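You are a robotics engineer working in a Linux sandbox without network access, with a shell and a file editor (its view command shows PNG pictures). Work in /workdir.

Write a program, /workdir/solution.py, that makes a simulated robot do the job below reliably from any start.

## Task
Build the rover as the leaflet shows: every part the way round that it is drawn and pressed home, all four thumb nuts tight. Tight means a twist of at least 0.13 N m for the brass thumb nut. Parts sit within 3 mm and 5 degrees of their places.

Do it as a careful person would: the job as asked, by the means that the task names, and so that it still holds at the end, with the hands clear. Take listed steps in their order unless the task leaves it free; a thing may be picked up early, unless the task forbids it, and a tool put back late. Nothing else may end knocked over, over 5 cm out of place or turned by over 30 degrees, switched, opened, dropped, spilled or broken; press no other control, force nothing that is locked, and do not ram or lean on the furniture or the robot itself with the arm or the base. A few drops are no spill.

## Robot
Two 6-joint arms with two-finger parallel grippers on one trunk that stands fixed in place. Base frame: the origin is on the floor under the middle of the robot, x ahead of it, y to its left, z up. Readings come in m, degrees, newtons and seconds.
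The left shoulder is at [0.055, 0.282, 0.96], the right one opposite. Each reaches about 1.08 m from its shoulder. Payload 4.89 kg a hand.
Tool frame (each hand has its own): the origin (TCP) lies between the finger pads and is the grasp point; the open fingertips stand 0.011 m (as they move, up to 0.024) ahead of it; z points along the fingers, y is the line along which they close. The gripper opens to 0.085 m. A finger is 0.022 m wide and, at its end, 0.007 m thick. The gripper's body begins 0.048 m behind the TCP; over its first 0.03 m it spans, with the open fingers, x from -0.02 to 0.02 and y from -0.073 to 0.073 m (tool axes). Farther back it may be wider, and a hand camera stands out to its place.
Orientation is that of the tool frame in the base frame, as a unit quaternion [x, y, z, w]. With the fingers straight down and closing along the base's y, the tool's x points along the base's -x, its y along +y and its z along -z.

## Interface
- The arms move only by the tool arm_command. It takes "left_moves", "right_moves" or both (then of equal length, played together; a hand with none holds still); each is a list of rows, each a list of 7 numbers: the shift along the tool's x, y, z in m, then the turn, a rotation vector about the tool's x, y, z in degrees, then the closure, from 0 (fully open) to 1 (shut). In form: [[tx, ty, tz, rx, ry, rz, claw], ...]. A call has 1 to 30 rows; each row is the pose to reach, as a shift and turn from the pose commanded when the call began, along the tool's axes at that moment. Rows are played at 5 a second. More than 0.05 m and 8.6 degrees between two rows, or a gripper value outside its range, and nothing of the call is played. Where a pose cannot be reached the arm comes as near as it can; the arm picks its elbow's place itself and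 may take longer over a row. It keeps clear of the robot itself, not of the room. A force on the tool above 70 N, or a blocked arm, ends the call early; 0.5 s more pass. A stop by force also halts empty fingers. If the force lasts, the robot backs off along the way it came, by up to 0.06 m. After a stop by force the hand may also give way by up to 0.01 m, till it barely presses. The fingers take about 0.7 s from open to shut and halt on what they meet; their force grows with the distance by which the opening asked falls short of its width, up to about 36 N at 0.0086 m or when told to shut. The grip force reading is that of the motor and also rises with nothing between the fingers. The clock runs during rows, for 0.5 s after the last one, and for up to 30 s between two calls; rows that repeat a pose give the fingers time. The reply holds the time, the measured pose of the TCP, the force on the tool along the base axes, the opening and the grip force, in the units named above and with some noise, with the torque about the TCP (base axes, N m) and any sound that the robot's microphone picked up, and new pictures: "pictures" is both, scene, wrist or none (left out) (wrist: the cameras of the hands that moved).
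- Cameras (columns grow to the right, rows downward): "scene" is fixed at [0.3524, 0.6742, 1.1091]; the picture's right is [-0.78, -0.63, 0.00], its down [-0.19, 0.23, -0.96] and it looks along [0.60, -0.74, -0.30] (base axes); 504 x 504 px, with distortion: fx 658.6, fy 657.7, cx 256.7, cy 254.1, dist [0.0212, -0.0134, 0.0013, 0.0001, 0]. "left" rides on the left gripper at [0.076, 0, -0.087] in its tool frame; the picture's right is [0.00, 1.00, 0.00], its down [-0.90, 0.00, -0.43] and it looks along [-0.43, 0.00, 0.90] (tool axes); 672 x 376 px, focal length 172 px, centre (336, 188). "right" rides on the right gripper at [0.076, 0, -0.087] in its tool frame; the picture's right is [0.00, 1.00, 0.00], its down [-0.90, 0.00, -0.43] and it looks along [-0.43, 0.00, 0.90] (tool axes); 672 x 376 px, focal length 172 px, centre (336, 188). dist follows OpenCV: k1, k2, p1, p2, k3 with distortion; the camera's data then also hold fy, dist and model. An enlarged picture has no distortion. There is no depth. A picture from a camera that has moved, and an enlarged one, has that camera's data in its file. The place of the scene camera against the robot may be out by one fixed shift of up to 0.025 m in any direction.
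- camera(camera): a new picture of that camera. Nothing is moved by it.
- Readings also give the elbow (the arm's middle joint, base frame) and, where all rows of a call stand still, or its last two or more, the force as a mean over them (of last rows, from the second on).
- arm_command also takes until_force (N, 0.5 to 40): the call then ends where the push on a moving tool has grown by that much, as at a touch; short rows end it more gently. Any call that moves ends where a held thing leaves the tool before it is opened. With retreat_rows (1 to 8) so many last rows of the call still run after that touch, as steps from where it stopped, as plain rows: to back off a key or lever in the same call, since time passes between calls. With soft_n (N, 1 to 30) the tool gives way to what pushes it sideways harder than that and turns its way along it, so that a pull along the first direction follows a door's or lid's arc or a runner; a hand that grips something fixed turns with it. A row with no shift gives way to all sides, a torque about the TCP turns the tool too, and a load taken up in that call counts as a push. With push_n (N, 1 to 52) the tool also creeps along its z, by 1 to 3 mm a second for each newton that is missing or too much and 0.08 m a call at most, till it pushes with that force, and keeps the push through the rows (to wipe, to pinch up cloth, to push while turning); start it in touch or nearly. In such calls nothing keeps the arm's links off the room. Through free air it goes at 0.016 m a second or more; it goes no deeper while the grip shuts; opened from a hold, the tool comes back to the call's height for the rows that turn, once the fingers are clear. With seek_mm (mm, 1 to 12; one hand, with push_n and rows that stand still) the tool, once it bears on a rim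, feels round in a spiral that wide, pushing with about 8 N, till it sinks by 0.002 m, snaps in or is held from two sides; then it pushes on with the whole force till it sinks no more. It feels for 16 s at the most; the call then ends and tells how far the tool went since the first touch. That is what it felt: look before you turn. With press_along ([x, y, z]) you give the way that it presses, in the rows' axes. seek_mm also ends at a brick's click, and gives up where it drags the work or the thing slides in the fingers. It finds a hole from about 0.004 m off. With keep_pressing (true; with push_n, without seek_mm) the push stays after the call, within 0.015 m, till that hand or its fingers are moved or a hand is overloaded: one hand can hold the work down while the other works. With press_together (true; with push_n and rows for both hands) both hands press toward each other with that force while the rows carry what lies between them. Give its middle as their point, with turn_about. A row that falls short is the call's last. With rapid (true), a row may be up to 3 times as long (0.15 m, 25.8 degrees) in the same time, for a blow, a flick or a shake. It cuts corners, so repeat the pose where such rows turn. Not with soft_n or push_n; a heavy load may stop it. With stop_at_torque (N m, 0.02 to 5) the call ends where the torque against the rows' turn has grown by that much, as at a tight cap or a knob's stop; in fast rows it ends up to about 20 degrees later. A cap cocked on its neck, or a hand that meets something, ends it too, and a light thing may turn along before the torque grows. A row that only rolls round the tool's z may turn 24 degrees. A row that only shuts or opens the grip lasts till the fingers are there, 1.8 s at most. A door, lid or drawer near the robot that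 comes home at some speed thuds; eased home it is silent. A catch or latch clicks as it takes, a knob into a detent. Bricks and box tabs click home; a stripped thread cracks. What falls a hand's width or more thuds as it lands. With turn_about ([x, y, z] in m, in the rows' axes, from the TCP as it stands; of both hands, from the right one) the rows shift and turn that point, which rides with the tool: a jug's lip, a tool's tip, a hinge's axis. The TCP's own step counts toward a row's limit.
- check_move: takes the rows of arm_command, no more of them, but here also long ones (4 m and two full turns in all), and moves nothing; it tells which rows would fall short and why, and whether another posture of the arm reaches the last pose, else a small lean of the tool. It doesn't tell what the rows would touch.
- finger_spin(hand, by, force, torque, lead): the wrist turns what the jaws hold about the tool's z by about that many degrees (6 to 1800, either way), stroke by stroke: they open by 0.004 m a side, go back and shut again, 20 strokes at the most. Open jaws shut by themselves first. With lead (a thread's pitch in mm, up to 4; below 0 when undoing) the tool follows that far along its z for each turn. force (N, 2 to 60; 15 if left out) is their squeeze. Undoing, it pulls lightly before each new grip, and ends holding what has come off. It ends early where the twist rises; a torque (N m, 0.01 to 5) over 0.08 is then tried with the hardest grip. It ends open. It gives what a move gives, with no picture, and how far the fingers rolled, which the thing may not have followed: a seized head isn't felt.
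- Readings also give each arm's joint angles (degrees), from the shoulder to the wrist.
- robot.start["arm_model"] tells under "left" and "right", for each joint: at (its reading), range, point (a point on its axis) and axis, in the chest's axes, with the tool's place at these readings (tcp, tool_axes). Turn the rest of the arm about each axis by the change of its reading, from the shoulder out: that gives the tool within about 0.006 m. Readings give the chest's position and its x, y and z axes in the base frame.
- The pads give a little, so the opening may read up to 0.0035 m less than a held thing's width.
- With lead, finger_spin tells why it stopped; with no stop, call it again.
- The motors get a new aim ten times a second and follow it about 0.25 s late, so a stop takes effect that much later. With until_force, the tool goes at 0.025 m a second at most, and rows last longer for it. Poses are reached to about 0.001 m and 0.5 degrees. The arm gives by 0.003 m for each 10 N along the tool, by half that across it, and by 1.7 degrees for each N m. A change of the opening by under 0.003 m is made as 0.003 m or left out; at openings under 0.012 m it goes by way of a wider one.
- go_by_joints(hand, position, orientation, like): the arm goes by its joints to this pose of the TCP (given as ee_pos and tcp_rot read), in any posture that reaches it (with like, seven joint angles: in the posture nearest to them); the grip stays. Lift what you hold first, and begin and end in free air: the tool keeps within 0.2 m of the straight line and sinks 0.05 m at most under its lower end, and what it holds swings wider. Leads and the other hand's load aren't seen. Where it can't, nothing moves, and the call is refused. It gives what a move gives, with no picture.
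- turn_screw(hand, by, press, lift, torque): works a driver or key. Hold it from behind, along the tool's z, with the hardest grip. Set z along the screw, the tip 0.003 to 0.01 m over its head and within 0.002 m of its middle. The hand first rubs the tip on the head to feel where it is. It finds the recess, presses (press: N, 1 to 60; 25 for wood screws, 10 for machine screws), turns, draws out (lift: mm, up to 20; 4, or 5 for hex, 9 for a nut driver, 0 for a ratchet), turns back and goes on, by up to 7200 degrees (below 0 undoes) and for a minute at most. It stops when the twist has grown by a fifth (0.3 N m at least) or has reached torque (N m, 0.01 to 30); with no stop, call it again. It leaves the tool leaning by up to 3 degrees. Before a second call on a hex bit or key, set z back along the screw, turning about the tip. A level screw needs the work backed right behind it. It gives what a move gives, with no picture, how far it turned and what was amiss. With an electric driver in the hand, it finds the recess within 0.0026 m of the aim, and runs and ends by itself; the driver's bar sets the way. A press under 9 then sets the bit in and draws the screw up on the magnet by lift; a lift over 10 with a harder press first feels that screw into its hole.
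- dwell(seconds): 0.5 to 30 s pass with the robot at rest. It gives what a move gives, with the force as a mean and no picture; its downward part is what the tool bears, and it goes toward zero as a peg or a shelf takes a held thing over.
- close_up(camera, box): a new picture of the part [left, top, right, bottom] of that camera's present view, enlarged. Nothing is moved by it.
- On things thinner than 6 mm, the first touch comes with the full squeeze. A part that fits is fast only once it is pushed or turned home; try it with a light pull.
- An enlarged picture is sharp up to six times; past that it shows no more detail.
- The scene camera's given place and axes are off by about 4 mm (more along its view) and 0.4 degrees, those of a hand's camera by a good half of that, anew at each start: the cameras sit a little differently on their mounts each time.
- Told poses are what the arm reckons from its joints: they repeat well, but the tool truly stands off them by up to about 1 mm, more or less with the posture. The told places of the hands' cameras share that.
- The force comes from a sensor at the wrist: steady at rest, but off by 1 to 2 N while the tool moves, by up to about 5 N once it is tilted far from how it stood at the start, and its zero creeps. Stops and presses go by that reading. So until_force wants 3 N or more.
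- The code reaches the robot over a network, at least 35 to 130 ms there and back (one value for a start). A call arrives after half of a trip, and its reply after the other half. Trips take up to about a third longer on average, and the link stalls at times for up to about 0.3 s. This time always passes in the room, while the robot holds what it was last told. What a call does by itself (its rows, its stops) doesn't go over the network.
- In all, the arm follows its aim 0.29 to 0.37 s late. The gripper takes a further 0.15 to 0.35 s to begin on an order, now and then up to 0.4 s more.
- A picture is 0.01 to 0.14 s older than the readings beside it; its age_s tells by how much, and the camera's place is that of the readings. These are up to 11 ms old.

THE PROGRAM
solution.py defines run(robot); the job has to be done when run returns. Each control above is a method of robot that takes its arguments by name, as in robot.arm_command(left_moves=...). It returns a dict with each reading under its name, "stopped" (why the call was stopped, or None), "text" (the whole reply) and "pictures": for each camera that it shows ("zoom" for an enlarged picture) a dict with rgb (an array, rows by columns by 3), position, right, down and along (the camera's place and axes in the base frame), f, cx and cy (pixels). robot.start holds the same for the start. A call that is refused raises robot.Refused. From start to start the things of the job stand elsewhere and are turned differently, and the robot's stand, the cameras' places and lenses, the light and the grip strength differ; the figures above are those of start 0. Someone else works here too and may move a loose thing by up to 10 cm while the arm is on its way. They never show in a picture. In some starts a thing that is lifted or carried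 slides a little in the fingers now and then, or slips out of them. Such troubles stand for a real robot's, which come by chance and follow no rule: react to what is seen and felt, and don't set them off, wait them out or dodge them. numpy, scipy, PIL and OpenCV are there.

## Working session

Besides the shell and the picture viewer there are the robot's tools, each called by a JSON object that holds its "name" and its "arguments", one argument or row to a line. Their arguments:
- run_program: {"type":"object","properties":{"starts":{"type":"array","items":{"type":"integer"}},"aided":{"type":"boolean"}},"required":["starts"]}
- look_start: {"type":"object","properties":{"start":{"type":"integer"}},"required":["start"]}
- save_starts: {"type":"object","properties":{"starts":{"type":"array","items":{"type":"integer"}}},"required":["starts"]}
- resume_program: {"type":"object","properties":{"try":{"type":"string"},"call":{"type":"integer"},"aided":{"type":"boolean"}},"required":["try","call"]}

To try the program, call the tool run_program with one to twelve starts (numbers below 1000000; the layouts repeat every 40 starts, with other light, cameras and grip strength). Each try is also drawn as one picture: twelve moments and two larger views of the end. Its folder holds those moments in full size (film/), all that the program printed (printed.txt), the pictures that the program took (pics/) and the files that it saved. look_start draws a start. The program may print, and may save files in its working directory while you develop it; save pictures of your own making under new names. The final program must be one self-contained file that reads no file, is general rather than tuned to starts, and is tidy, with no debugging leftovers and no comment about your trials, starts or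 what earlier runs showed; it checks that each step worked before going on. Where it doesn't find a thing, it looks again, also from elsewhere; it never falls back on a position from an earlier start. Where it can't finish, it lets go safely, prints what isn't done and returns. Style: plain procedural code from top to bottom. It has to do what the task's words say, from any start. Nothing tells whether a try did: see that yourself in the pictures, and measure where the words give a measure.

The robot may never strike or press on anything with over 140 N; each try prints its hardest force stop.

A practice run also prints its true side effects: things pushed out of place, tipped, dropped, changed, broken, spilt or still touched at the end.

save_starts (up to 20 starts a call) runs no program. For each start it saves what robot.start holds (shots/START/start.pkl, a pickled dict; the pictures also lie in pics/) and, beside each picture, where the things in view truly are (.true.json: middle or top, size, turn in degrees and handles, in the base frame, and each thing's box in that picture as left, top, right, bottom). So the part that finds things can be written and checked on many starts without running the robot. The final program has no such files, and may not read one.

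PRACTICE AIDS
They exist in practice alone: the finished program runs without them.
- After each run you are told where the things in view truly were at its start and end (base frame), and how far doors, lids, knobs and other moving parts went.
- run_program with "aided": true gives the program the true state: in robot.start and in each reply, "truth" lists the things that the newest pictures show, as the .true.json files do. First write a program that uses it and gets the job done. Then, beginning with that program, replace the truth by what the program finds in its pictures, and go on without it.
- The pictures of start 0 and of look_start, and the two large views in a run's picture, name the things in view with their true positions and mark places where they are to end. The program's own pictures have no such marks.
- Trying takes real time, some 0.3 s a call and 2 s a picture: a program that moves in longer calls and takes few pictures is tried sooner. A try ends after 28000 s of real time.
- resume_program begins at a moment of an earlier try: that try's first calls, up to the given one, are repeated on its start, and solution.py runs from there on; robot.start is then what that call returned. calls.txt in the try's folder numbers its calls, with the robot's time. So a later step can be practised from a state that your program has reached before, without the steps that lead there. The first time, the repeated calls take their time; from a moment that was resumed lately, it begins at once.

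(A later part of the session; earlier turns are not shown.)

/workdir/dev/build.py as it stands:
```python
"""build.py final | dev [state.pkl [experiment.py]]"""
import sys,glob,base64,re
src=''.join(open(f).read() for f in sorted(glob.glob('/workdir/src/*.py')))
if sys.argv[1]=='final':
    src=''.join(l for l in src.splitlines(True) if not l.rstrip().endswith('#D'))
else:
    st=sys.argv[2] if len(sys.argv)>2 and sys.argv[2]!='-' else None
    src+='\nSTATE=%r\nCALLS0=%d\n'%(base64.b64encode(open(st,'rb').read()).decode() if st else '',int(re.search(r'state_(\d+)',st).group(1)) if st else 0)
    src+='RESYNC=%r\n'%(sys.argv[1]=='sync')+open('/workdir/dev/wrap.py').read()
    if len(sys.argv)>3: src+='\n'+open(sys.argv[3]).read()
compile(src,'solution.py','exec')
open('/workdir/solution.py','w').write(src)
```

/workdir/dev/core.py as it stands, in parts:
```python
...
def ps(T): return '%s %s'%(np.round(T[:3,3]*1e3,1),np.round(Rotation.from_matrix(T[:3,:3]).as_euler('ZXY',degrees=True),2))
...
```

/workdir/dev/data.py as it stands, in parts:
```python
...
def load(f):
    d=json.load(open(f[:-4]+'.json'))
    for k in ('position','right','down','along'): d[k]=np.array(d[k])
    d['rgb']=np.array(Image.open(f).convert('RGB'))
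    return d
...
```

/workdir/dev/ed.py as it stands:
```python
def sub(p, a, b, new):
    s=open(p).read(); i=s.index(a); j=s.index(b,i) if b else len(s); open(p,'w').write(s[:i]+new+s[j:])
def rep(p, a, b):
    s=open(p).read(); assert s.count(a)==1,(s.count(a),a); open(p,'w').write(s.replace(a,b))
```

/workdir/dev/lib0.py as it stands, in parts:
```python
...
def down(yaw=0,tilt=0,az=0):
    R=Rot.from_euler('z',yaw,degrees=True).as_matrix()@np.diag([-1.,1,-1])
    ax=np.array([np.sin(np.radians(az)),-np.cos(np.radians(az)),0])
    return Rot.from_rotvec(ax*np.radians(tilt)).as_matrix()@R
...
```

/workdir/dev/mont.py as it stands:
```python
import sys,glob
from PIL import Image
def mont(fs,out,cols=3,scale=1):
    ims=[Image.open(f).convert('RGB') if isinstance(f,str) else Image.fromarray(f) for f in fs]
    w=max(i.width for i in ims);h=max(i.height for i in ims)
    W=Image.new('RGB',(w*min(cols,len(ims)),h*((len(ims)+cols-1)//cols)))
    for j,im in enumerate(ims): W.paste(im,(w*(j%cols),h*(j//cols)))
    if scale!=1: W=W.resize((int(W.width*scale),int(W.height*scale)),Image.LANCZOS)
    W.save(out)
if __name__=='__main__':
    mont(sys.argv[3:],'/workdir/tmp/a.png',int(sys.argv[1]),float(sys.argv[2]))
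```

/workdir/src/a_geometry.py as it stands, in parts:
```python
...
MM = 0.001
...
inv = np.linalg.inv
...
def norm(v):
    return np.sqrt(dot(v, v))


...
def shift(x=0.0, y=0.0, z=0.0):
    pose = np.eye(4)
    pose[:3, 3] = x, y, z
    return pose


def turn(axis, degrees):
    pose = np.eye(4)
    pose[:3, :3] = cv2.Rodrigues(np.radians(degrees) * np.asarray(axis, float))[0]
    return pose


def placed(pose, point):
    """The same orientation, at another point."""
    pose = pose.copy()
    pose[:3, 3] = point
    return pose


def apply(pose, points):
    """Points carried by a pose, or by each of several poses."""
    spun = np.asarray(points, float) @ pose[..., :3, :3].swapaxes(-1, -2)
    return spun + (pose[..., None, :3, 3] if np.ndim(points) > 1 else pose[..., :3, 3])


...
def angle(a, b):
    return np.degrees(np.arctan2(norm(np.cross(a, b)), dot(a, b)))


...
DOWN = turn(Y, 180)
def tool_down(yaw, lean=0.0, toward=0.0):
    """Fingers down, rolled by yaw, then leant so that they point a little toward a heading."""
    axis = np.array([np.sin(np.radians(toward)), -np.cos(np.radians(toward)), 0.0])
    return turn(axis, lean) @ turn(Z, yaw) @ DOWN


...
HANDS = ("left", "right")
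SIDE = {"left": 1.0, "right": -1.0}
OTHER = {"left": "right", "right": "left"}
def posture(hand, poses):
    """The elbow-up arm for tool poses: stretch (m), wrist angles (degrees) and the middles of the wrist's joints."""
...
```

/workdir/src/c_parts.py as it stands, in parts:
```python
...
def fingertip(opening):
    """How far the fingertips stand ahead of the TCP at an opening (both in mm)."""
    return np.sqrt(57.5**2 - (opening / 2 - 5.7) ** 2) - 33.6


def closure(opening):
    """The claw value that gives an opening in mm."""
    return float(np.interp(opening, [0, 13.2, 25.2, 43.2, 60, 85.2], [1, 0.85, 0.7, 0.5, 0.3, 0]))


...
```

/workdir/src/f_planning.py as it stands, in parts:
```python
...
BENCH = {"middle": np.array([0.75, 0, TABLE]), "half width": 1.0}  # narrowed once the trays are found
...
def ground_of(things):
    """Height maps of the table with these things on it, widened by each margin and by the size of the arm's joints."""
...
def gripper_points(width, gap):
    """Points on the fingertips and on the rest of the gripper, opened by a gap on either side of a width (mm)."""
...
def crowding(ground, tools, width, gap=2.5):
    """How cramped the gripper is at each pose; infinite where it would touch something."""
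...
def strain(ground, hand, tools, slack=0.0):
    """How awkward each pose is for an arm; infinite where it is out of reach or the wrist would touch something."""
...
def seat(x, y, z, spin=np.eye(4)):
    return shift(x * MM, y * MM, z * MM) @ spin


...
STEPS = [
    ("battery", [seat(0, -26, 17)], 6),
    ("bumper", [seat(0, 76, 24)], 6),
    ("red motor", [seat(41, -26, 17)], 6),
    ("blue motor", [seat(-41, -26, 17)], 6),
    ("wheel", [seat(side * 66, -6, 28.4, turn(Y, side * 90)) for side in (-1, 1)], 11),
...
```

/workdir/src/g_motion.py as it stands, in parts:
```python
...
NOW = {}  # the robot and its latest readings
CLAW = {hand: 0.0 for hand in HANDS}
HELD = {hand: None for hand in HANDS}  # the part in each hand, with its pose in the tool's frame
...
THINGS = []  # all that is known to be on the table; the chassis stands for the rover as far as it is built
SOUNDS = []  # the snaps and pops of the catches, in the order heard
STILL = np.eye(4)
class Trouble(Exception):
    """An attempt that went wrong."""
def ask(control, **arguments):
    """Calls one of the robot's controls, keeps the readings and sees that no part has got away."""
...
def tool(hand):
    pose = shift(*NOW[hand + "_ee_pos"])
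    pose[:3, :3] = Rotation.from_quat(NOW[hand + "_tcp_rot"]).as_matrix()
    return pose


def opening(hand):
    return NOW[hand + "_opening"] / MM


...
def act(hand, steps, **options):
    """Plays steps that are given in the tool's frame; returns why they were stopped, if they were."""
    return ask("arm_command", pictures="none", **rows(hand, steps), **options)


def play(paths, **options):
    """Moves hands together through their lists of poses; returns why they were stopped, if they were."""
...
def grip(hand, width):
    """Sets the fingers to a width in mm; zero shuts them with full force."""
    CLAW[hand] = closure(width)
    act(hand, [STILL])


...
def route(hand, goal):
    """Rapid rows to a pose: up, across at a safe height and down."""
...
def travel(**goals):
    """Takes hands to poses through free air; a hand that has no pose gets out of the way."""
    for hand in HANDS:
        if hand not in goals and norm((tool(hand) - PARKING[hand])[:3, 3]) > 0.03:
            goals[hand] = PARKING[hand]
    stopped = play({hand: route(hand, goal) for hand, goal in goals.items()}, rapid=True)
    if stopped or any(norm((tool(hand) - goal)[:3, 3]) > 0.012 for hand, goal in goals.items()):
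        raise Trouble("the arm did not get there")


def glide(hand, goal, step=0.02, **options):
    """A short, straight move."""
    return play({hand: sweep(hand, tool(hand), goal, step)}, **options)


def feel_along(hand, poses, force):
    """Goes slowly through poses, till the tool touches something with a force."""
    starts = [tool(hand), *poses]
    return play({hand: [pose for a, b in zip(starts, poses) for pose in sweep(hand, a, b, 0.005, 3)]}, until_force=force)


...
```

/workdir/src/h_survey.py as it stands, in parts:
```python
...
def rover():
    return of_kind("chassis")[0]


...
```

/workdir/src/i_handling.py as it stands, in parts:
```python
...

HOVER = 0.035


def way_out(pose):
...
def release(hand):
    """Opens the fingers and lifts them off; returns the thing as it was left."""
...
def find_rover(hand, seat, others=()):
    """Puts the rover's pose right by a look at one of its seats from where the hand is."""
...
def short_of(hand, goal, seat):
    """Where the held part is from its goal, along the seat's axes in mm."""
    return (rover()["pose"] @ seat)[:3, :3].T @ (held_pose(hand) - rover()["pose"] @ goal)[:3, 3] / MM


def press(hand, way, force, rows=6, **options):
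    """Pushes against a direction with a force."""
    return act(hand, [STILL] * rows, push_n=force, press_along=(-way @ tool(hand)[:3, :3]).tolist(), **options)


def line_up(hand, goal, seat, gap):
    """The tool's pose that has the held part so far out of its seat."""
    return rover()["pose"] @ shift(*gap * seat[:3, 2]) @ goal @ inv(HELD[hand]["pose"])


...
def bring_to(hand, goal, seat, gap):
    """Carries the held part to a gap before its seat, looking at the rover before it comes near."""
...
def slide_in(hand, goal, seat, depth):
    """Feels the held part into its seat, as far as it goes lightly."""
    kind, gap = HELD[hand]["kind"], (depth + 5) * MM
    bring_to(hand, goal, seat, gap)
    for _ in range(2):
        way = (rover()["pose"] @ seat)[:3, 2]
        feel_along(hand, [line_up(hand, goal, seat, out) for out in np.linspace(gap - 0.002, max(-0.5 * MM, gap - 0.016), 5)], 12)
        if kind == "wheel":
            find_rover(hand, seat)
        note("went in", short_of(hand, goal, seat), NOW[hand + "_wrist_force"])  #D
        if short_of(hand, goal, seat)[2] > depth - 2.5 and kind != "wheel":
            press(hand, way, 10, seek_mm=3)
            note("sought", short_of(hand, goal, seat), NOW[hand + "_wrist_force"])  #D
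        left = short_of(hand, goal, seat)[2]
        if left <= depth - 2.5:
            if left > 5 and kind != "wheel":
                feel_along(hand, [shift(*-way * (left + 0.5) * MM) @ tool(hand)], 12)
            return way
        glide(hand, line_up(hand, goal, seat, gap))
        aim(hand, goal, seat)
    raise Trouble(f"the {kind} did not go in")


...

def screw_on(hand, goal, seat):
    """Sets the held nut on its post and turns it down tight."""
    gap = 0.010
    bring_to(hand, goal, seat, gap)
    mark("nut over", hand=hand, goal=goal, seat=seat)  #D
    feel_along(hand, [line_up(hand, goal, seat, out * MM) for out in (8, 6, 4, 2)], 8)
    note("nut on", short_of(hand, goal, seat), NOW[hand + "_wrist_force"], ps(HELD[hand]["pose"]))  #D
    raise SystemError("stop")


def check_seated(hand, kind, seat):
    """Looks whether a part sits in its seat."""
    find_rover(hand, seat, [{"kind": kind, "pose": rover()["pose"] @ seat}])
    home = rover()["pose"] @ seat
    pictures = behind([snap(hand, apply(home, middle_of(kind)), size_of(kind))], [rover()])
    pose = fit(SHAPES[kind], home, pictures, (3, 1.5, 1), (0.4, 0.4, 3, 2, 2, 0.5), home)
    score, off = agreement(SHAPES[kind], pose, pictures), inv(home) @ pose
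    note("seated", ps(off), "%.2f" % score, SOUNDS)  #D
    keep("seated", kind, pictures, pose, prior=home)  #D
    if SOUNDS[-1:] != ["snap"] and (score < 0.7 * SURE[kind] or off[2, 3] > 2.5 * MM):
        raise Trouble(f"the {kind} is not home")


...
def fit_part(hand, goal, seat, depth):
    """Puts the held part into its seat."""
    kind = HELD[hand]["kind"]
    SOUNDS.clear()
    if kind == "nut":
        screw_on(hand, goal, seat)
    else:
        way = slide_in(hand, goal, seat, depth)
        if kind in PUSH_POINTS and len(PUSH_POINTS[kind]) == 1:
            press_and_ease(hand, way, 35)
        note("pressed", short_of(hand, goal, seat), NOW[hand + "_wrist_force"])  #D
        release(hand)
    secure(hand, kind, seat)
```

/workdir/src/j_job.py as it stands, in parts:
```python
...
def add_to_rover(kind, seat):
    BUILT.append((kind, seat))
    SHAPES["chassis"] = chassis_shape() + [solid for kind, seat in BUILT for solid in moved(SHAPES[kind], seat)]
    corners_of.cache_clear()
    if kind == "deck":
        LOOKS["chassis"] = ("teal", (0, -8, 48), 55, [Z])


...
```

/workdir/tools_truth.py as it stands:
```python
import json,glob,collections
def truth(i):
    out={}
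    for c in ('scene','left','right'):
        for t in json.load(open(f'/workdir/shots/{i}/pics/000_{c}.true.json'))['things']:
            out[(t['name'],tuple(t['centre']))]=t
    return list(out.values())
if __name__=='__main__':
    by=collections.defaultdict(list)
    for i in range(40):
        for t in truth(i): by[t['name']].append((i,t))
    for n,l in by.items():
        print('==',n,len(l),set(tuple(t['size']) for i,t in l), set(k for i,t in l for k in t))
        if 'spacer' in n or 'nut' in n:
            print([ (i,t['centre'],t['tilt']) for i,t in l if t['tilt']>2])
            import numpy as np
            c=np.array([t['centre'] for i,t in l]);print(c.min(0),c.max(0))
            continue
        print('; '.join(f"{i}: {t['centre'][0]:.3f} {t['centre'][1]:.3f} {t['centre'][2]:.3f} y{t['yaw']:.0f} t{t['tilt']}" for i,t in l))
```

```bash
cd /workdir; tail -n 60 runs/023_start34/log.txt | cut -c1-260; cat runs/025_start34/printed.txt | tail; ls runs/025_start34 runs/025_start34/film; cat dev/core.py
```

```text
 555 c344   > arm_co {'left_moves': 8, 'until_force': 6} F[0.3, -1.2, 0.5] T[0.19, 0.06, 0.01] o27.2 
 557 c345 gripped [0.6 0.2 0.1] [ 0.3 -0.1 -0.2] 13.6
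 559 c347 === MARK held cpu 85 real 627
 563 c349 hold spacer [ 0.  -0.1 -0. ] [ 0.   0.3 -0.1] 0.48 slid [ 0.6 -0.1 -0.7] [ 0.   0.2 -0.6] 0.49
 563 c350 rover [609.6  29.3 740. ] [ 0.2  0.1 -0. ] 0.60
 565 c351 lined up [-0.12  0.14 41.1 ]
 567 c352   > arm_co {'left_moves': 5, 'until_force': 12} F[0.3, -1.5, 0.3] T[0.24, 0.06, 0.01] o13.6 
 567 c352 went in [ 0.05  0.1  25.1 ] [0.3, -1.5, 0.3]
 569 c353   > arm_co {'left_moves': 6, 'until_force': 12} F[0.8, -1.5, 1.5] T[0.22, 0.08, 0.0] o13.6 
 569 c353 pressed [ 0.05  0.2  -0.4 ] [0.8, -1.5, 1.5]
 572 c356 rover [609.4  29.4 740.2] [ 0.2  0.1 -0. ] 0.60
 572 c357 seated [-0.1  0.2  0.2] [ 0.  -0.9 -0. ] 0.43 []
 574 c358 === MARK spacer cpu 86 real 648
 579 c362 examine deck [711.8 313.8 756.8] [-168.    -0.2   -0.4] -> [712.2 314.5 756.9] [-167.9   -0.    -0. ] [0.59]
 579 c362 plan left 2.6 0 tilts [0, 0] [-0.  -2.  28.3] [-90.   0. 180.]
 582 c364 pick deck left width 17.4 31.4 last look [-0.4 -0.2  0.2] [-0.  0.  0.] 0.58
 584 c365   > arm_co {'left_moves': 8, 'until_force': 6} F[0.2, -1.3, 0.9] T[0.2, 0.02, 0.01] o31.6 
 586 c366 gripped [ 0.3  0.2 -0.5] [ 0.2 -0.1 -0.1] 18.4
 588 c368 === MARK held cpu 88 real 665
 592 c370 hold deck [ 0.7 -0.2  0.1] [ 0.  -0.1 -1. ] 0.16 slid [ 0.  -0.   5.9] [ 0.1  0.  -0.9] 0.58
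 592 c371 rover [609.2  28.7 740.6] [ 0.3 -0.   0. ] 0.74
 595 c372 lined up [ 0.09 -0.31 12.66]
 596 c373   > arm_co {'left_moves': 5, 'until_force': 12} F[1.3, -1.6, -1.1] T[0.24, 0.18, 0.02] o18.4 
 596 c373 went in [ 0.09 -0.31  0.16] [1.3, -1.6, -1.1]
 596 c373 pressed [ 0.09 -0.31  0.16] [1.3, -1.6, -1.1]
 600 c376 rover [609.2  28.7 740.7] [ 0.3 -0.   0. ] 0.27
 600 c377 seated [-0.3 -0.6 -1. ] [-0.1 -0.1  0.2] 0.60 []
 602 c378 === MARK deck cpu 91 real 687
 607 c382 examine nut [ 669.  -216.3  749. ] [-3.4  0.9 -4.9] -> [ 668.7 -216.7  744.8] [-0. -0. -0.] [0.54 0.55]
 607 c382 plan right 2.3 31 tilts [0, 0] [-0.   0.  27.4] [-90.   0. 180.]
 614 c384 pick nut right width 19.8 33.8 last look [ 0.2  0.4 -0.3] [-0.  0.  0.] 0.50
 617 c385   > arm_co {'right_moves': 8, 'until_force': 6} F[-0.5, -1.1, 1.0] T[0.16, -0.08, 0.0] o33.2 
 618 c386 gripped [0.3 0.3 0.4] [ 0.4  0.  -0.1] 20.0
 621 c388 === MARK held cpu 95 real 711
 623 c390 hold nut [-0.  -0.5  0.2] [-0.   0.1 -0.3] 0.46 slid [-1.2 -0.5  1.5] [ 0.   0.1 -1.8] 0.47
 623 c391 rover [610.4  28.1 739.8] [ 0.6 -0.  -0. ] 0.42
 626 c392 lined up [-0.01 -0.23 10.44]
 627 c393 === MARK nut over cpu 97 real 722
 629 c394   > arm_co {'right_moves': 4, 'until_force': 8} F[-1.8, -1.5, 4.7] T[0.09, -0.07, 0.02] o19.6 
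 629 c394 nut on [ 0.39 -0.23  4.04] [-1.8, -1.5, 4.7] [ 0.2 -0.5 28.1] [ -90.     0.4 -179.9]
 629 c394 Traceback (most recent call last):
  File "solution.py", line 1931, in run
    else: real_run(Spy(robot))
          ~~~~~~~~^^^^^^^^^^^^
  File "solution.py", line 1871, in run
    persist(add_part, kind, seats, depth)
    ~~~~~~~^^^^^^^^^^^^^^^^^^^^^^^^^^^^^^
  File "solution.py", line 1850, in persist
    return step(failures, *arguments)
  File "solution.py", line 1830, in add_part
    fit_part(move["hand"], inv(rover()["pose"]) @ move["to"], seat, depth)
    ~~~~~~~~^^^^^^^^^^^^^^^^^^^^^^^^^^^^^^^^^^^^^^^^^^^^^^^^^^^^^^^^^^^^^^
  File "solution.py", line 1757, in fit_part
    screw_on(hand, goal, seat)
    ~~~~~~~~^^^^^^^^^^^^^^^^^^
  File "solution.py", line 1714, in screw_on
    raise SystemError("stop")
SystemError: stop

 629 c394 END cpu 97 real 726
runs/025_start34:
calls.txt
film
film.png
keep.pkl
log.txt
pics
printed.txt
solution.py

runs/025_start34/film:
00_626s.png
01_626s.png
02_626s.png
03_660s.png
04_660s.png
05_660s.png
06_660s.png
07_660s.png
08_660s.png
09_687s.png
10_687s.png
11_687s.png
import sys,glob,pickle,time,json,os
os.environ.setdefault('OMP_NUM_THREADS','1');os.environ.setdefault('OPENBLAS_NUM_THREADS','1')
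sys.path.insert(0,'/workdir'); sys.path.insert(0,'/workdir/dev')
for _f in sorted(glob.glob('/workdir/src/*.py')): exec(compile(open(_f).read(),_f,'exec'))
cv2.setNumThreads(1)
from mont import mont
from data import load
from tools_truth import truth
np.set_printoptions(suppress=True,precision=2,linewidth=160)
def at(x,y,z,yaw=0,rx=0,ry=0): return shift(x,y,z)@turn(Z,yaw)@turn(X,rx)@turn(Y,ry)
def conv(p,hand=None,opening=85):
    T=np.eye(4); T[:3,0]=p['right'];T[:3,1]=p['down'];T[:3,2]=p['along'];T[:3,3]=p['position']
    u,s,vt=np.linalg.svd(T[:3,:3]); T[:3,:3]=u@vt
    op=int(round(p['opening']*1e3)) if 'opening' in p else opening
    return dict(camera=T,hand=hand or p['hand'],f=p['f'],centre=np.array([p['cx'],p['cy']]),rgb=cv2.GaussianBlur(p['rgb'].astype(np.float32),(0,0),0.7),blockers=[(gripper_shape(op),T@inv(MOUNT))])
def draw(p,items,k=1.0,crop=None,gain=1.0):
    sp=[edges_in(p,s,T,3/k)['spots'] for s,T in items]; im=np.clip(p['rgb']*gain,0,255).astype(np.uint8); lo=np.zeros(2)
    if crop is not None and len(sp[0]):
        lo=np.maximum(sp[0].min(0)-crop,0).astype(int); hi=(sp[0].max(0)+crop).astype(int); im=im[lo[1]:hi[1],lo[0]:hi[0]]
    im=cv2.resize(im,None,fx=k,fy=k,interpolation=cv2.INTER_CUBIC)
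    for uv in sp:
      for u,v in ((uv-lo)*k).astype(int):
        if 0<=v<im.shape[0] and 0<=u<im.shape[1]: im[v,u]=(0,255,0)
    return im
def ps(T): return '%s %s'%(np.round(T[:3,3]*1e3,1),np.round(Rotation.from_matrix(T[:3,:3]).as_euler('ZXY',degrees=True),2))
import warnings; warnings.filterwarnings('ignore',message='Gimbal')
def tiles(i):
    run=[r for r in sorted(glob.glob(f'/workdir/runs/*_start{i}')) if 6<=int(r.split('/')[-1][:3])<=9][0]
    ps=[load(f) for f in sorted(glob.glob(run+'/pics/*zoom.png'))]
    hands=['right','left']+[('right','left')[(k//4)%2] for k in range(24)]
    return [conv(p,h) for p,h in zip(ps,hands)]
def tposes(i):
    out=[]
    for t in truth(i):
        n=t['name']; c=np.array(t['centre']); y=t['yaw']
        for key,kind,dz in (('chassis','chassis',26.5),('battery','battery',8.5),('deck','deck',7),('red-ended','red motor',11),('blue-ended','blue motor',11),('spacer','spacer',0),('nut','nut',5.5),('bumper','bumper',3),('wheel','wheel',0)):
            if key in n: out.append((kind,at(*c,y+180)@shift(0,0,-dz*MM),t['tilt']))
    return out
def stations(i):
    f=f'/workdir/tmp/st{i}.pkl'
    run=[r for r in sorted(glob.glob(f'/workdir/runs/*_start{i}')) if 6<=int(r.split('/')[-1][:3])<=9][0]
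    ps=[load(f) for f in sorted(glob.glob(run+'/pics/*zoom.png'))]
    out=[conv(ps[0],'right'),conv(ps[1],'left')]
    for k in range(6):
        ts=sorted(ps[2+4*k:6+4*k],key=lambda t:(-round(t['cy']),-round(t['cx'])))
        a,b,c,d=[t['rgb'].astype(np.float32) for t in ts]
        def join(a,b,ax):
            g=np.sqrt(np.median((a.take(-1,ax)+1)/(b.take(0,ax)+1))); return np.concatenate([a/g,b*g],ax)
        out.append(conv({**ts[0],'rgb':join(join(a,b,1),join(c,d,1),0)},('right','left')[k%2]))
    for p in out[:2]:
        g=balance(p)
        for q in out:
            if q['hand']==p['hand']: q['rgb']=balanced(q['rgb'],g)
    return out
```

```bash
cd /workdir; cat > tmp/edit1.py <<'EOF'
import sys; sys.path.insert(0,'dev')
from ed import *
sub('src/i_handling.py','def screw_on(','def check_seated','''def spin(hand, width, to, about=STILL, **options):
    """Sets the fingers to a width, then rolls the wrist to an angle about a nut's axis, following the thread."""
    CLAW[hand], axis = closure(width), about[:3, 2]
    by = to - NOW[hand + "_joint angles"][-1]
    angles = np.linspace(0, by, int(abs(by) / 24) + 2)
    steps = [[*(axis * PITCH * MM * a / 360).tolist(), *(axis * a).tolist(), CLAW[hand]] for a in angles]
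    return ask("arm_command", pictures="none", rapid=True, turn_about=about[:3, 3].tolist(), **{hand + "_moves": steps}, **options)


def wound_back(hand, pose):
    """The turn about the vertical after which a tool at a pose has a full stroke before it."""
    return turn(Z, posture(hand, pose)["roll"] + STROKE)


def screw_on(hand, goal, seat):
    """Sets the held nut on its post and starts it on the thread."""
    goal = goal @ wound_back(hand, line_up(hand, goal, seat, 0))
    bring_to(hand, goal, seat, 0.01)
    feel_along(hand, [line_up(hand, goal, seat, out * MM) for out in (8, 6, 4, 2.5)], 6)
    note("nut on", short_of(hand, goal, seat), NOW[hand + "_wrist_force"], ps(HELD[hand]["pose"]))  #D
    if short_of(hand, goal, seat)[2] > 7:
        raise Trouble("the nut did not go onto its post")
    spin(hand, 0, STROKE, HELD[hand]["pose"] @ DOWN, stop_at_torque=0.15)
    note("nut started", short_of(hand, goal, seat), NOW[hand + "_wrist_force"])  #D


def steadying(seat):
    """The hand that holds the rover down while a nut is turned, and its pose, well clear of the turning hand."""
    ground, post = ground_of(THINGS), apply(rover()["pose"], seat[:3, 3])
    spots = apply(rover()["pose"], np.array([[x, y, 48] for x in (-26, 26) for y in (-48, 17)]) * MM)
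    leans = [tool_down(yaw, lean, toward) for yaw in range(0, 360, 30) for lean in (20, 32, 44) for toward in range(0, 360, 30)]
    tools = np.array([placed(lean, spot) @ shift(0, 0, -fingertip(0) * MM) for spot in spots for lean in leans])
    points = (apply(tools, np.vstack(gripper_points(0, 0))[::3]) - post) / MM
    room = (norm(points[..., :2]) - np.interp(points[..., 2], [30, 45, 90, 100], [28, 50, 68, 102])).min(1)
    costs = np.where(room > 15, 100 / np.maximum(room, 1), np.inf) + (angle(tools[:, :3, 2], -Z) / 40) ** 2
    costs[costs < np.inf] += crowding(ground, shift(0, 0, 0.012) @ tools[costs < np.inf], 0, 0)
    turning = shift(*post + 0.028 * Z) @ DOWN
    totals = []
    for hand in HANDS:
        joints, others = posture(hand, tools)["joints"], posture(OTHER[hand], turning)["joints"]
        apart = SIDE[hand] * (joints[..., 1, None] - others[:, 1])
        both = strain(ground, hand, tools) + strain(ground, OTHER[hand], turning[None])
        totals.append(costs + both + np.maximum(0.2 - apart.min((1, 2)), 0) / 0.02)
    hand, index = np.unravel_index(np.argmin(totals), np.shape(totals))
    note("steadying", HANDS[hand], "room %.0f" % room[index], "tilt %.0f" % angle(tools[index, :3, 2], -Z), np.min(totals, 1))  #D
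    if totals[hand][index] == np.inf:
        raise Trouble("the rover cannot be held down")
    return HANDS[hand], tools[index]


def tighten(seat):
    """Runs a nut down with a light grip and tightens it, while the other hand holds the rover down."""
    helper, pose = steadying(seat)
    hand = OTHER[helper]
    CLAW.update({helper: 1.0, hand: closure(32)})
    travel(**{helper: shift(0, 0, 0.02) @ pose})
    feel_along(helper, [shift(0, 0, -0.002) @ pose], 5)
    press(helper, Z, 14, keep_pressing=True)
    note("holding", ps(placed(tool(helper) @ inv(pose), (tool(helper) - pose)[:3, 3])))  #D
    grasp = shift(0, 0, (fingertip(20) + 4.5) * MM) @ DOWN
    grasp = seat @ wound_back(hand, rover()["pose"] @ seat @ grasp) @ grasp
    travel(**{hand: shift(0, 0, 0.03) @ rover()["pose"] @ grasp, helper: None})
    find_rover(hand, seat, [{"kind": "nut", "pose": rover()["pose"] @ seat}])
    feel_along(hand, [shift(0, 0, height) @ rover()["pose"] @ grasp for height in (0.02, 0)], 6)
    note("at nut", ps(inv(rover()["pose"] @ grasp) @ tool(hand)))  #D
    for _ in range(8):
        stopped = spin(hand, 16.5, STROKE, stop_at_torque=0.11)
        note("stroke", ps(tool(hand)), NOW[hand + "_gripper_force"], NOW[helper + "_wrist_force"])  #D
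        if stopped or opening(hand) < 17.5:
            break
        spin(hand, 29, -STROKE)
    stopped = ask("finger_spin", hand=hand, by=720, lead=PITCH, torque=TIGHT)
    note("tightened", ps(tool(hand)), NOW[hand + "_joint angles"][-1])  #D
    if "over" in globals(): over(hand)  #D
    CLAW[hand] = closure(30)
    glide(hand, shift(0, 0, 0.05) @ tool(hand), 0.012)
    travel(**{helper: None})
    glide(helper, shift(0, 0, 0.05) @ tool(helper), 0.012)
    if "torque asked" not in str(stopped):
        raise Trouble("the nut did not get tight")
    return helper


''')
rep('src/i_handling.py','''HOVER = 0.035
''','''HOVER = 0.035
PITCH, TIGHT, STROKE = 0.8, 0.2, 165  # the nuts' lead (mm) and torque (N m), and the wrist's roll either way (degrees)
''')
rep('src/i_handling.py','''    for _ in range(2):
        if SOUNDS[-1:] != ["snap"] and kind == "wheel":''','''    if kind == "nut":
        find_rover(hand, seat, [{"kind": kind, "pose": rover()["pose"] @ seat}])
        hand = tighten(seat)
    for _ in range(2):
        if SOUNDS[-1:] != ["snap"] and kind == "wheel":''')
rep('src/i_handling.py','''        note("pressed", short_of(hand, goal, seat), NOW[hand + "_wrist_force"])  #D
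        release(hand)
''','''        note("pressed", short_of(hand, goal, seat), NOW[hand + "_wrist_force"])  #D
    release(hand)
''')
rep('src/g_motion.py','''    """Takes hands to poses through free air; a hand that has no pose gets out of the way."""''','''    """Takes hands to poses through free air; a hand that isn't named gets out of the way, one given None stays."""''')
rep('src/g_motion.py','''    stopped = play({hand: route(hand, goal) for hand, goal in goals.items()}, rapid=True)''','''    goals = {hand: goal for hand, goal in goals.items() if goal is not None}
    stopped = play({hand: route(hand, goal) for hand, goal in goals.items()}, rapid=True)''')
EOF
python tmp/edit1.py
cat > dev/x1.py <<'EOF'
def over(hand):
    T=lambda: np.array(NOW[hand+'_torque']); J=lambda: NOW[hand+'_joint angles'][-1]
    spin(hand,29,0)
    ask('dwell',seconds=0.6); T0=T(); grip(hand,0); ask('dwell',seconds=0.6); note('grip',T()-T0,J(),NOW[hand+'_gripper_force'])
    for i in range(10):
        act(hand,[turn(Z,4)]*3); note('step',T()-T0,J())
    grip(hand,30)
def experiment(hand,goal,seat):
    fit_part(hand,goal,seat,5)
EOF
cat > dev/t9.py <<'EOF'
from core import *
s=pickle.load(open('/workdir/runs/023_start34/state_393.pkl','rb')); THINGS[:]=s['things']; BENCH.update(s['bench'])
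for k,t in s['built']: add_to_rover(k,t)
note=print
for yaw in (0,-45,-90,-135,-180):
  rover()['pose']=placed(turn(Z,yaw),rover()['pose'][:3,3])
  for st in STEPS[7][1]:
    t0=time.time(); h,p=steadying(st); print('   ',yaw,h,ps(p),apply(rover()['pose'],st[:3,3])*1e3,round(time.time()-t0,1))
p=shift(.6,0,.8)@tool_down(20)
for h in HANDS: print(posture(h,placed(wound_back(h,p)@p,p[:3,3]))['roll'])
EOF
cd dev; python t9.py
```

```text
Traceback (most recent call last):
  File "/workdir/dev/t9.py", line 8, in <module>
    t0=time.time(); h,p=steadying(st); print('   ',yaw,h,ps(p),apply(rover()['pose'],st[:3,3])*1e3,round(time.time()-t0,1))
                        ~~~~~~~~~^^^^
  File "/workdir/src/i_handling.py", line 302, in steadying
    note("steadying", HANDS[hand], "room %.0f" % room[index], "tilt %.0f" % angle(tools[index, :3, 2], -Z), np.min(totals, 1))  #D
    ^^^^
NameError: name 'note' is not defined. Did you mean: 'None'?
```

```bash
cd /workdir/dev; echo "
def note(*a): print(*a)
def keep(*a,**k): pass" >> core.py; sed -i '/^note=print/d' t9.py; python t9.py
```

```text
steadying left room 54 tilt 44 [ 4.26 25.82]
    0 left [644.6  59.3 804.8] [-97.45 -20.32 140.09] [573.42 -47.93 787.8 ] 0.3
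steadying left room 51 tilt 44 [ 4.21 20.14]
    0 left [576.2  59.3 804.8] [-37.45 -20.32 140.09] [647.42 -47.93 787.8 ] 0.2
steadying right room 50 tilt 44 [21.65  4.41]
    0 right [644.6 -34.1 804.8] [ 97.45  20.32 140.09] [573.42  70.07 787.8 ] 0.2
steadying right room 52 tilt 44 [19.92  4.25]
    0 right [576.2 -34.1 804.8] [ 82.55 -20.32 140.09] [647.42  70.07 787.8 ] 0.2
steadying left room 35 tilt 44 [ 5.27 10.03]
    -45 left [612.3  72.7 804.8] [-97.45 -20.32 140.09] [530.52   0.49 787.8 ] 0.2
steadying left room 56 tilt 44 [ 4.09 28.87]
    -45 left [604.1  74.9 804.8] [-67.45 -20.32 140.09] [582.84 -51.83 787.8 ] 0.2
steadying right room 50 tilt 44 [21.39  4.23]
    -45 right [586.7 -38.5 804.8] [ 37.45  20.32 140.09] [613.96  83.93 787.8 ] 0.2
steadying right room 32 tilt 44 [9.75 5.45]
    -45 right [586.7 -38.5 804.8] [ 82.55 -20.32 140.09] [666.28  31.61 787.8 ] 0.2
steadying right room 50 tilt 44 [12.52  4.42]
    -90 right [635.6 -12.1 804.8] [ 97.45  20.32 140.09] [534.42  65.07 787.8 ] 0.2
steadying left room 50 tilt 44 [ 4.45 11.98]
    -90 left [635.6  68.3 804.8] [-97.45 -20.32 140.09] [534.42  -8.93 787.8 ] 0.2
steadying right room 48 tilt 44 [12.62  4.41]
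    -90 right [554.2 -12.1 804.8] [ 82.55 -20.32 140.09] [652.42  65.07 787.8 ] 0.2
steadying left room 48 tilt 44 [ 4.43 12.94]
    -90 left [554.2  68.3 804.8] [-82.55  20.32 140.09] [652.42  -8.93 787.8 ] 0.2
steadying right room 53 tilt 44 [22.98  4.2 ]
    -135 right [604.1 -18.7 804.8] [ 67.45  20.32 140.09] [582.84 107.97 787.8 ] 0.2
steadying right room 34 tilt 44 [9.22 5.34]
    -135 right [612.3 -16.5 804.8] [ 97.45  20.32 140.09] [530.52  55.65 787.8 ] 0.2
steadying left room 31 tilt 44 [5.57 9.11]
    -135 left [586.7  94.6 804.8] [-82.55  20.32 140.09] [666.28  24.53 787.8 ] 0.2
steadying left room 51 tilt 44 [ 4.2  23.92]
    -135 left [586.7  94.6 804.8] [-37.45 -20.32 140.09] [613.96 -27.79 787.8 ] 0.2
steadying right room 54 tilt 44 [19.97  4.18]
    -180 right [576.2  -3.1 804.8] [ 82.55 -20.32 140.09] [647.42 104.07 787.8 ] 0.2
steadying right room 52 tilt 44 [21.21  4.33]
    -180 right [644.6  -3.1 804.8] [ 97.45  20.32 140.09] [573.42 104.07 787.8 ] 0.3
steadying left room 49 tilt 44 [ 4.31 20.18]
    -180 left [576.2  90.3 804.8] [-37.45 -20.32 140.09] [647.42 -13.93 787.8 ] 0.3
steadying left room 52 tilt 44 [ 4.34 30.38]
    -180 left [644.6  90.3 804.8] [-97.45 -20.32 140.09] [573.42 -13.93 787.8 ] 0.3
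-165.0
-165.0
```

```bash
cd /workdir; cat > tmp/edit1.py <<'EOF'
import sys; sys.path.insert(0,'dev')
from ed import *
rep('src/i_handling.py','''    glide(hand, shift(0, 0, 0.05) @ tool(hand), 0.012)
    travel(**{helper: None})
    glide(helper, shift(0, 0, 0.05) @ tool(helper), 0.012)
    if "torque asked" not in str(stopped):
        raise Trouble("the nut did not get tight")
    return helper
''','''    glide(hand, shift(0, 0, 0.045) @ tool(hand), 0.012)
    glide(helper, shift(0, 0, 0.03) @ tool(helper), 0.012)
    travel(**{hand: None})
    if "torque asked" not in str(stopped):
        raise Trouble("the nut did not get tight")
    return hand
''')
EOF
python tmp/edit1.py; python dev/build.py dev runs/023_start34/state_393.pkl dev/x1.py
```

```text
(no output)
```

{"name": "resume_program", "arguments": {
  "try": "023_start34",
  "call": 393
}}

```text
start 34: the program ran to its end; ended at 760 s after 47 calls; force stops 0; side effects: none; picture: runs/026_start34/film.png
truly, at the start (base frame, m): rover chassis middle [0.649, 0.04, 0.767], turned -95.0 degrees; orange nine volt battery middle [0.543, 0.36, 0.753], turned -89.0 degrees; white spacer middle [0.758, 0.173, 0.754], turned -2.0 degrees; white spacer middle [0.541, 0.401, 0.759], turned 148.0 degrees; white spacer middle [0.604, 0.367, 0.759], turned -52.0 degrees; white spacer middle [0.49, 0.372, 0.759], turned 84.0 degrees; teal deck middle [0.712, 0.314, 0.764], turned 12.0 degrees; red-ended gear motor middle [0.529, 0.242, 0.756], turned -89.0 degrees; rover wheel middle [0.543, 0.283, 0.773], turned -91.0 degrees; blue-ended gear motor middle [0.592, -0.159, 0.756], turned -98.0 degrees; rover wheel middle [0.557, -0.208, 0.773], turned -92.0 degrees; red bumper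 middle [0.633, -0.09, 0.747], turned 15.0 degrees; brass thumb nut middle [0.716, -0.131, 0.751], turned -70.0 degrees; brass thumb nut middle [0.667, -0.216, 0.75], turned -62.0 degrees; brass thumb nut middle [0.718, -0.248, 0.75], turned 65.0 degrees; brass thumb nut middle [0.75, -0.304, 0.75], turned 171.0 degrees
truly, at the end (base frame, m): rover chassis middle [0.612, 0.027, 0.767], turned 179.0 degrees; white spacer middle [0.573, -0.048, 0.771], turned 42.0 degrees; white spacer middle [0.575, 0.07, 0.771], turned 72.0 degrees; teal deck middle [0.611, 0.02, 0.792], turned 179.0 degrees; rover wheel middle [0.67, 0.02, 0.769], turned -88.0 degrees; blue-ended gear motor middle [0.57, 0.002, 0.768], turned 179.0 degrees; rover wheel middle [0.554, 0.022, 0.769], turned -90.0 degrees; red bumper middle [0.613, 0.103, 0.767], turned -1.0 degrees; brass thumb nut middle [0.647, -0.049, 0.793], turned -137.0 degrees; brass thumb nut middle [0.718, -0.248, 0.75], turned 65.0 degrees; red driver board middle [0.591, -0.358, 0.752], turned -71.0 degrees; range sensor middle [0.51, -0.066, 0.747], turned 35.0 degrees; orange beacon middle [0.71, -0.368, 0.749], turned -73.0 degrees; brown parts tray middle [0.635, -0.23, 0.748], turned -90.0 degrees; rover leaflet middle [0.921, -0.02, 0.873], turned -98.0 degrees; white parts tray middle [0.621, 0.305, 0.748], turned -89.0 degrees
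```

```bash
cd /workdir; cat runs/026_start34/log.txt | cut -c1-280
```

```text
 631 c395 hold nut [ 0.4 -0.7  0. ] [ 0.  -0.  -0.2] 0.15 slid [1.6 0.7 1.1] [-0.   0.1 -3. ] 0.64
 631 c396 rover [611.   28.  740.5] [ 0.5  0.  -0.1] 0.44
 635 c397 lined up [-0.15 -0.53 10.39]
 637 c398   > arm_co {'right_moves': 4, 'until_force': 6} F[0.2, -1.8, 0.2] T[0.27, -0.03, 0.02] o19.2 
 637 c398 nut on [0.25 0.03 2.59] [0.2, -1.8, 0.2] [ 1.9  0.7 29. ] [ -90.     3.1 -179.9]
 640 c399   > arm_co {'rapid': True, 'turn_about': [0.0019236172693326559, 0.0006539375309701084, 0.029021322283352524], 'right_moves': 15, 'stop_at_torque': 0.15} F[-0.2, -2.3, 0.0] T[0.16, -0.05, 0.02] o19.2 
 640 c399 nut started [ 0.27 -0.61  1.69] [-0.2, -2.3, 0.0]
 644 c402 rover [611.9  28.3 739.6] [-0.2  0.1  0.2] 0.48
 644 c402 steadying left room 51 tilt 44 [ 4.21 20.16]
 649 c404   > arm_co {'left_moves': 5, 'until_force': 5} F[1.4, 1.3, 0.2] T[-0.25, 0.12, -0.19] o0.0 stopped in row 5 (left hand): the force on the tool changed by as much as was asked; the commanded pose now lies on the row's line, as far along as the tool got
 651 c405   > arm_co {'left_moves': 6, 'push_n': 14, 'press_along': [0.6, 0.35, 0.72], 'keep_pressing': True} F[0.4, 0.8, 14.6] T[-0.36, 0.1, -0.2] o0.0 
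 651 c405 holding [-0.1  0.1  6.6] [-0.2 -0.3 -0.5]
 655 c407 rover [611.9  28.  739.6] [-0.2  0.1  0.2] 0.44
 658 c408   > arm_co {'right_moves': 7, 'until_force': 6} F[-0.5, -1.2, 0.4] T[0.17, -0.08, -0.01] o33.6 
 658 c408 at nut [0.5 0.2 0. ] [-0.1  0.  -0.2]
 662 c409   > arm_co {'rapid': True, 'turn_about': [0.0, 0.0, 0.0], 'right_moves': 15, 'stop_at_torque': 0.11} F[-2.0, 0.9, 0.4] T[0.2, -0.1, 0.01] o19.2 
 662 c409 stroke [649.3 -47.9 815.3] [-144.    -0.1 -180. ] 8.7 [2.8, -1.3, 14.0]
 666 c410   > arm_co {'rapid': True, 'turn_about': [0.0, 0.0, 0.0], 'right_moves': 15} F[-0.2, -1.0, 0.3] T[0.15, -0.02, 0.0] o28.8 
 671 c411   > arm_co {'rapid': True, 'turn_about': [0.0, 0.0, 0.0], 'right_moves': 15, 'stop_at_torque': 0.11} F[-1.6, 0.7, 0.1] T[0.16, -0.04, 0.02] o19.2 
 671 c411 stroke [649.4 -48.1 814.4] [-144.    -0.  -179.6] 9.0 [2.1, -0.5, 14.3]
 675 c412   > arm_co {'rapid': True, 'turn_about': [0.0, 0.0, 0.0], 'right_moves': 15} F[-0.2, -1.0, 0.0] T[0.16, -0.06, 0.02] o28.8 
 679 c413   > arm_co {'rapid': True, 'turn_about': [0.0, 0.0, 0.0], 'right_moves': 15, 'stop_at_torque': 0.11} F[-1.8, 0.8, 0.0] T[0.19, -0.07, 0.01] o19.2 
 679 c413 stroke [649.4 -48.1 814.4] [-143.7   -0.1 -179.7] 11.8 [2.6, -0.2, 14.1]
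 683 c414   > arm_co {'rapid': True, 'turn_about': [0.0, 0.0, 0.0], 'right_moves': 15} F[-0.3, -1.0, -0.3] T[0.13, -0.05, -0.01] o28.8 
 687 c415   > arm_co {'rapid': True, 'turn_about': [0.0, 0.0, 0.0], 'right_moves': 15, 'stop_at_torque': 0.11} F[0.2, -0.8, 0.3] T[0.15, -0.05, 0.02] o19.2 
 687 c415 stroke [649.4 -48.3 815. ] [-143.9   -0.  -179.7] 11.8 [1.9, 0.3, 14.3]
 692 c416   > arm_co {'rapid': True, 'turn_about': [0.0, 0.0, 0.0], 'right_moves': 15} F[-0.7, -1.4, 0.3] T[0.18, -0.1, 0.0] o28.8 
 696 c417   > arm_co {'rapid': True, 'turn_about': [0.0, 0.0, 0.0], 'right_moves': 15, 'stop_at_torque': 0.11} F[0.3, -0.8, 0.3] T[0.17, -0.1, 0.01] o19.2 
 696 c417 stroke [649.1 -48.4 815.1] [-143.6    0.1 -179.8] 10.0 [2.2, 0.7, 14.6]
 700 c418   > arm_co {'rapid': True, 'turn_about': [0.0, 0.0, 0.0], 'right_moves': 15} F[-0.6, -1.3, -0.1] T[0.19, -0.09, 0.0] o28.8 
 705 c419   > arm_co {'rapid': True, 'turn_about': [0.0, 0.0, 0.0], 'right_moves': 15, 'stop_at_torque': 0.11} F[0.0, -1.8, 0.3] T[0.24, -0.07, -0.08] o19.2 stopped in row 15 (right hand): the torque grew by the amount asked; the commanded pose is now the measured one
 705 c419 stroke [649.1 -48.5 814.8] [-127.2    0.3 -180. ] 9.9 [2.2, 0.3, 14.9]
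 733 c420   > finger {'hand': 'right', 'by': 720, 'lead': 0.8, 'torque': 0.2} F[-0.3, -1.2, -0.1] T[0.18, -0.04, 0.0] o29.6 fingers rolled: 147.0 | strokes: 3 | stopped: the twist at the wrist rose to the torque asked for
 733 c420 tightened [648.3 -48.9 814.6] [-83.   -0.  179.8] 104.2
 735 c421   > arm_co {'rapid': True, 'turn_about': [0.0, 0.0, 0.0], 'right_moves': 6} F[-0.4, -1.6, -0.1] T[0.23, -0.06, -0.01] o29.6 
 736 c422   > dwell {'seconds': 0.6} 
 739 c424   > dwell {'seconds': 0.6} 
 739 c424 grip [0.08 0.02 0.03] -0.1 34.2
 740 c425 step [0.01 0.   0.32] 3.2
 741 c426 step [ 0.03 -0.01  0.26] 7.6
 743 c427 step [-0.03  0.09  0.2 ] 11.4
 744 c428 step [-0.01 -0.03  0.18] 15.8
 745 c429 step [ 0.02 -0.01  0.11] 19.9
 747 c430 step [-0.04 -0.03  0.09] 23.9
 748 c431 step [-0.06 -0.04  0.03] 27.8
 750 c432 step [ 0.01 -0.06  0.18] 31.6
 751 c433 step [-0.01 -0.04  0.31] 35.3
 752 c434 step [-0.04  0.04  0.3 ] 39.4
 759 c439 rover [612.8  27.8 739.7] [-1.2 -0.  -0.1] 0.48
 759 c440 seated [ 0.3 -0.2  0.3] [-0.  -0.1  0.9] 0.54 []
 759 c440 END cpu 7 real 408
```

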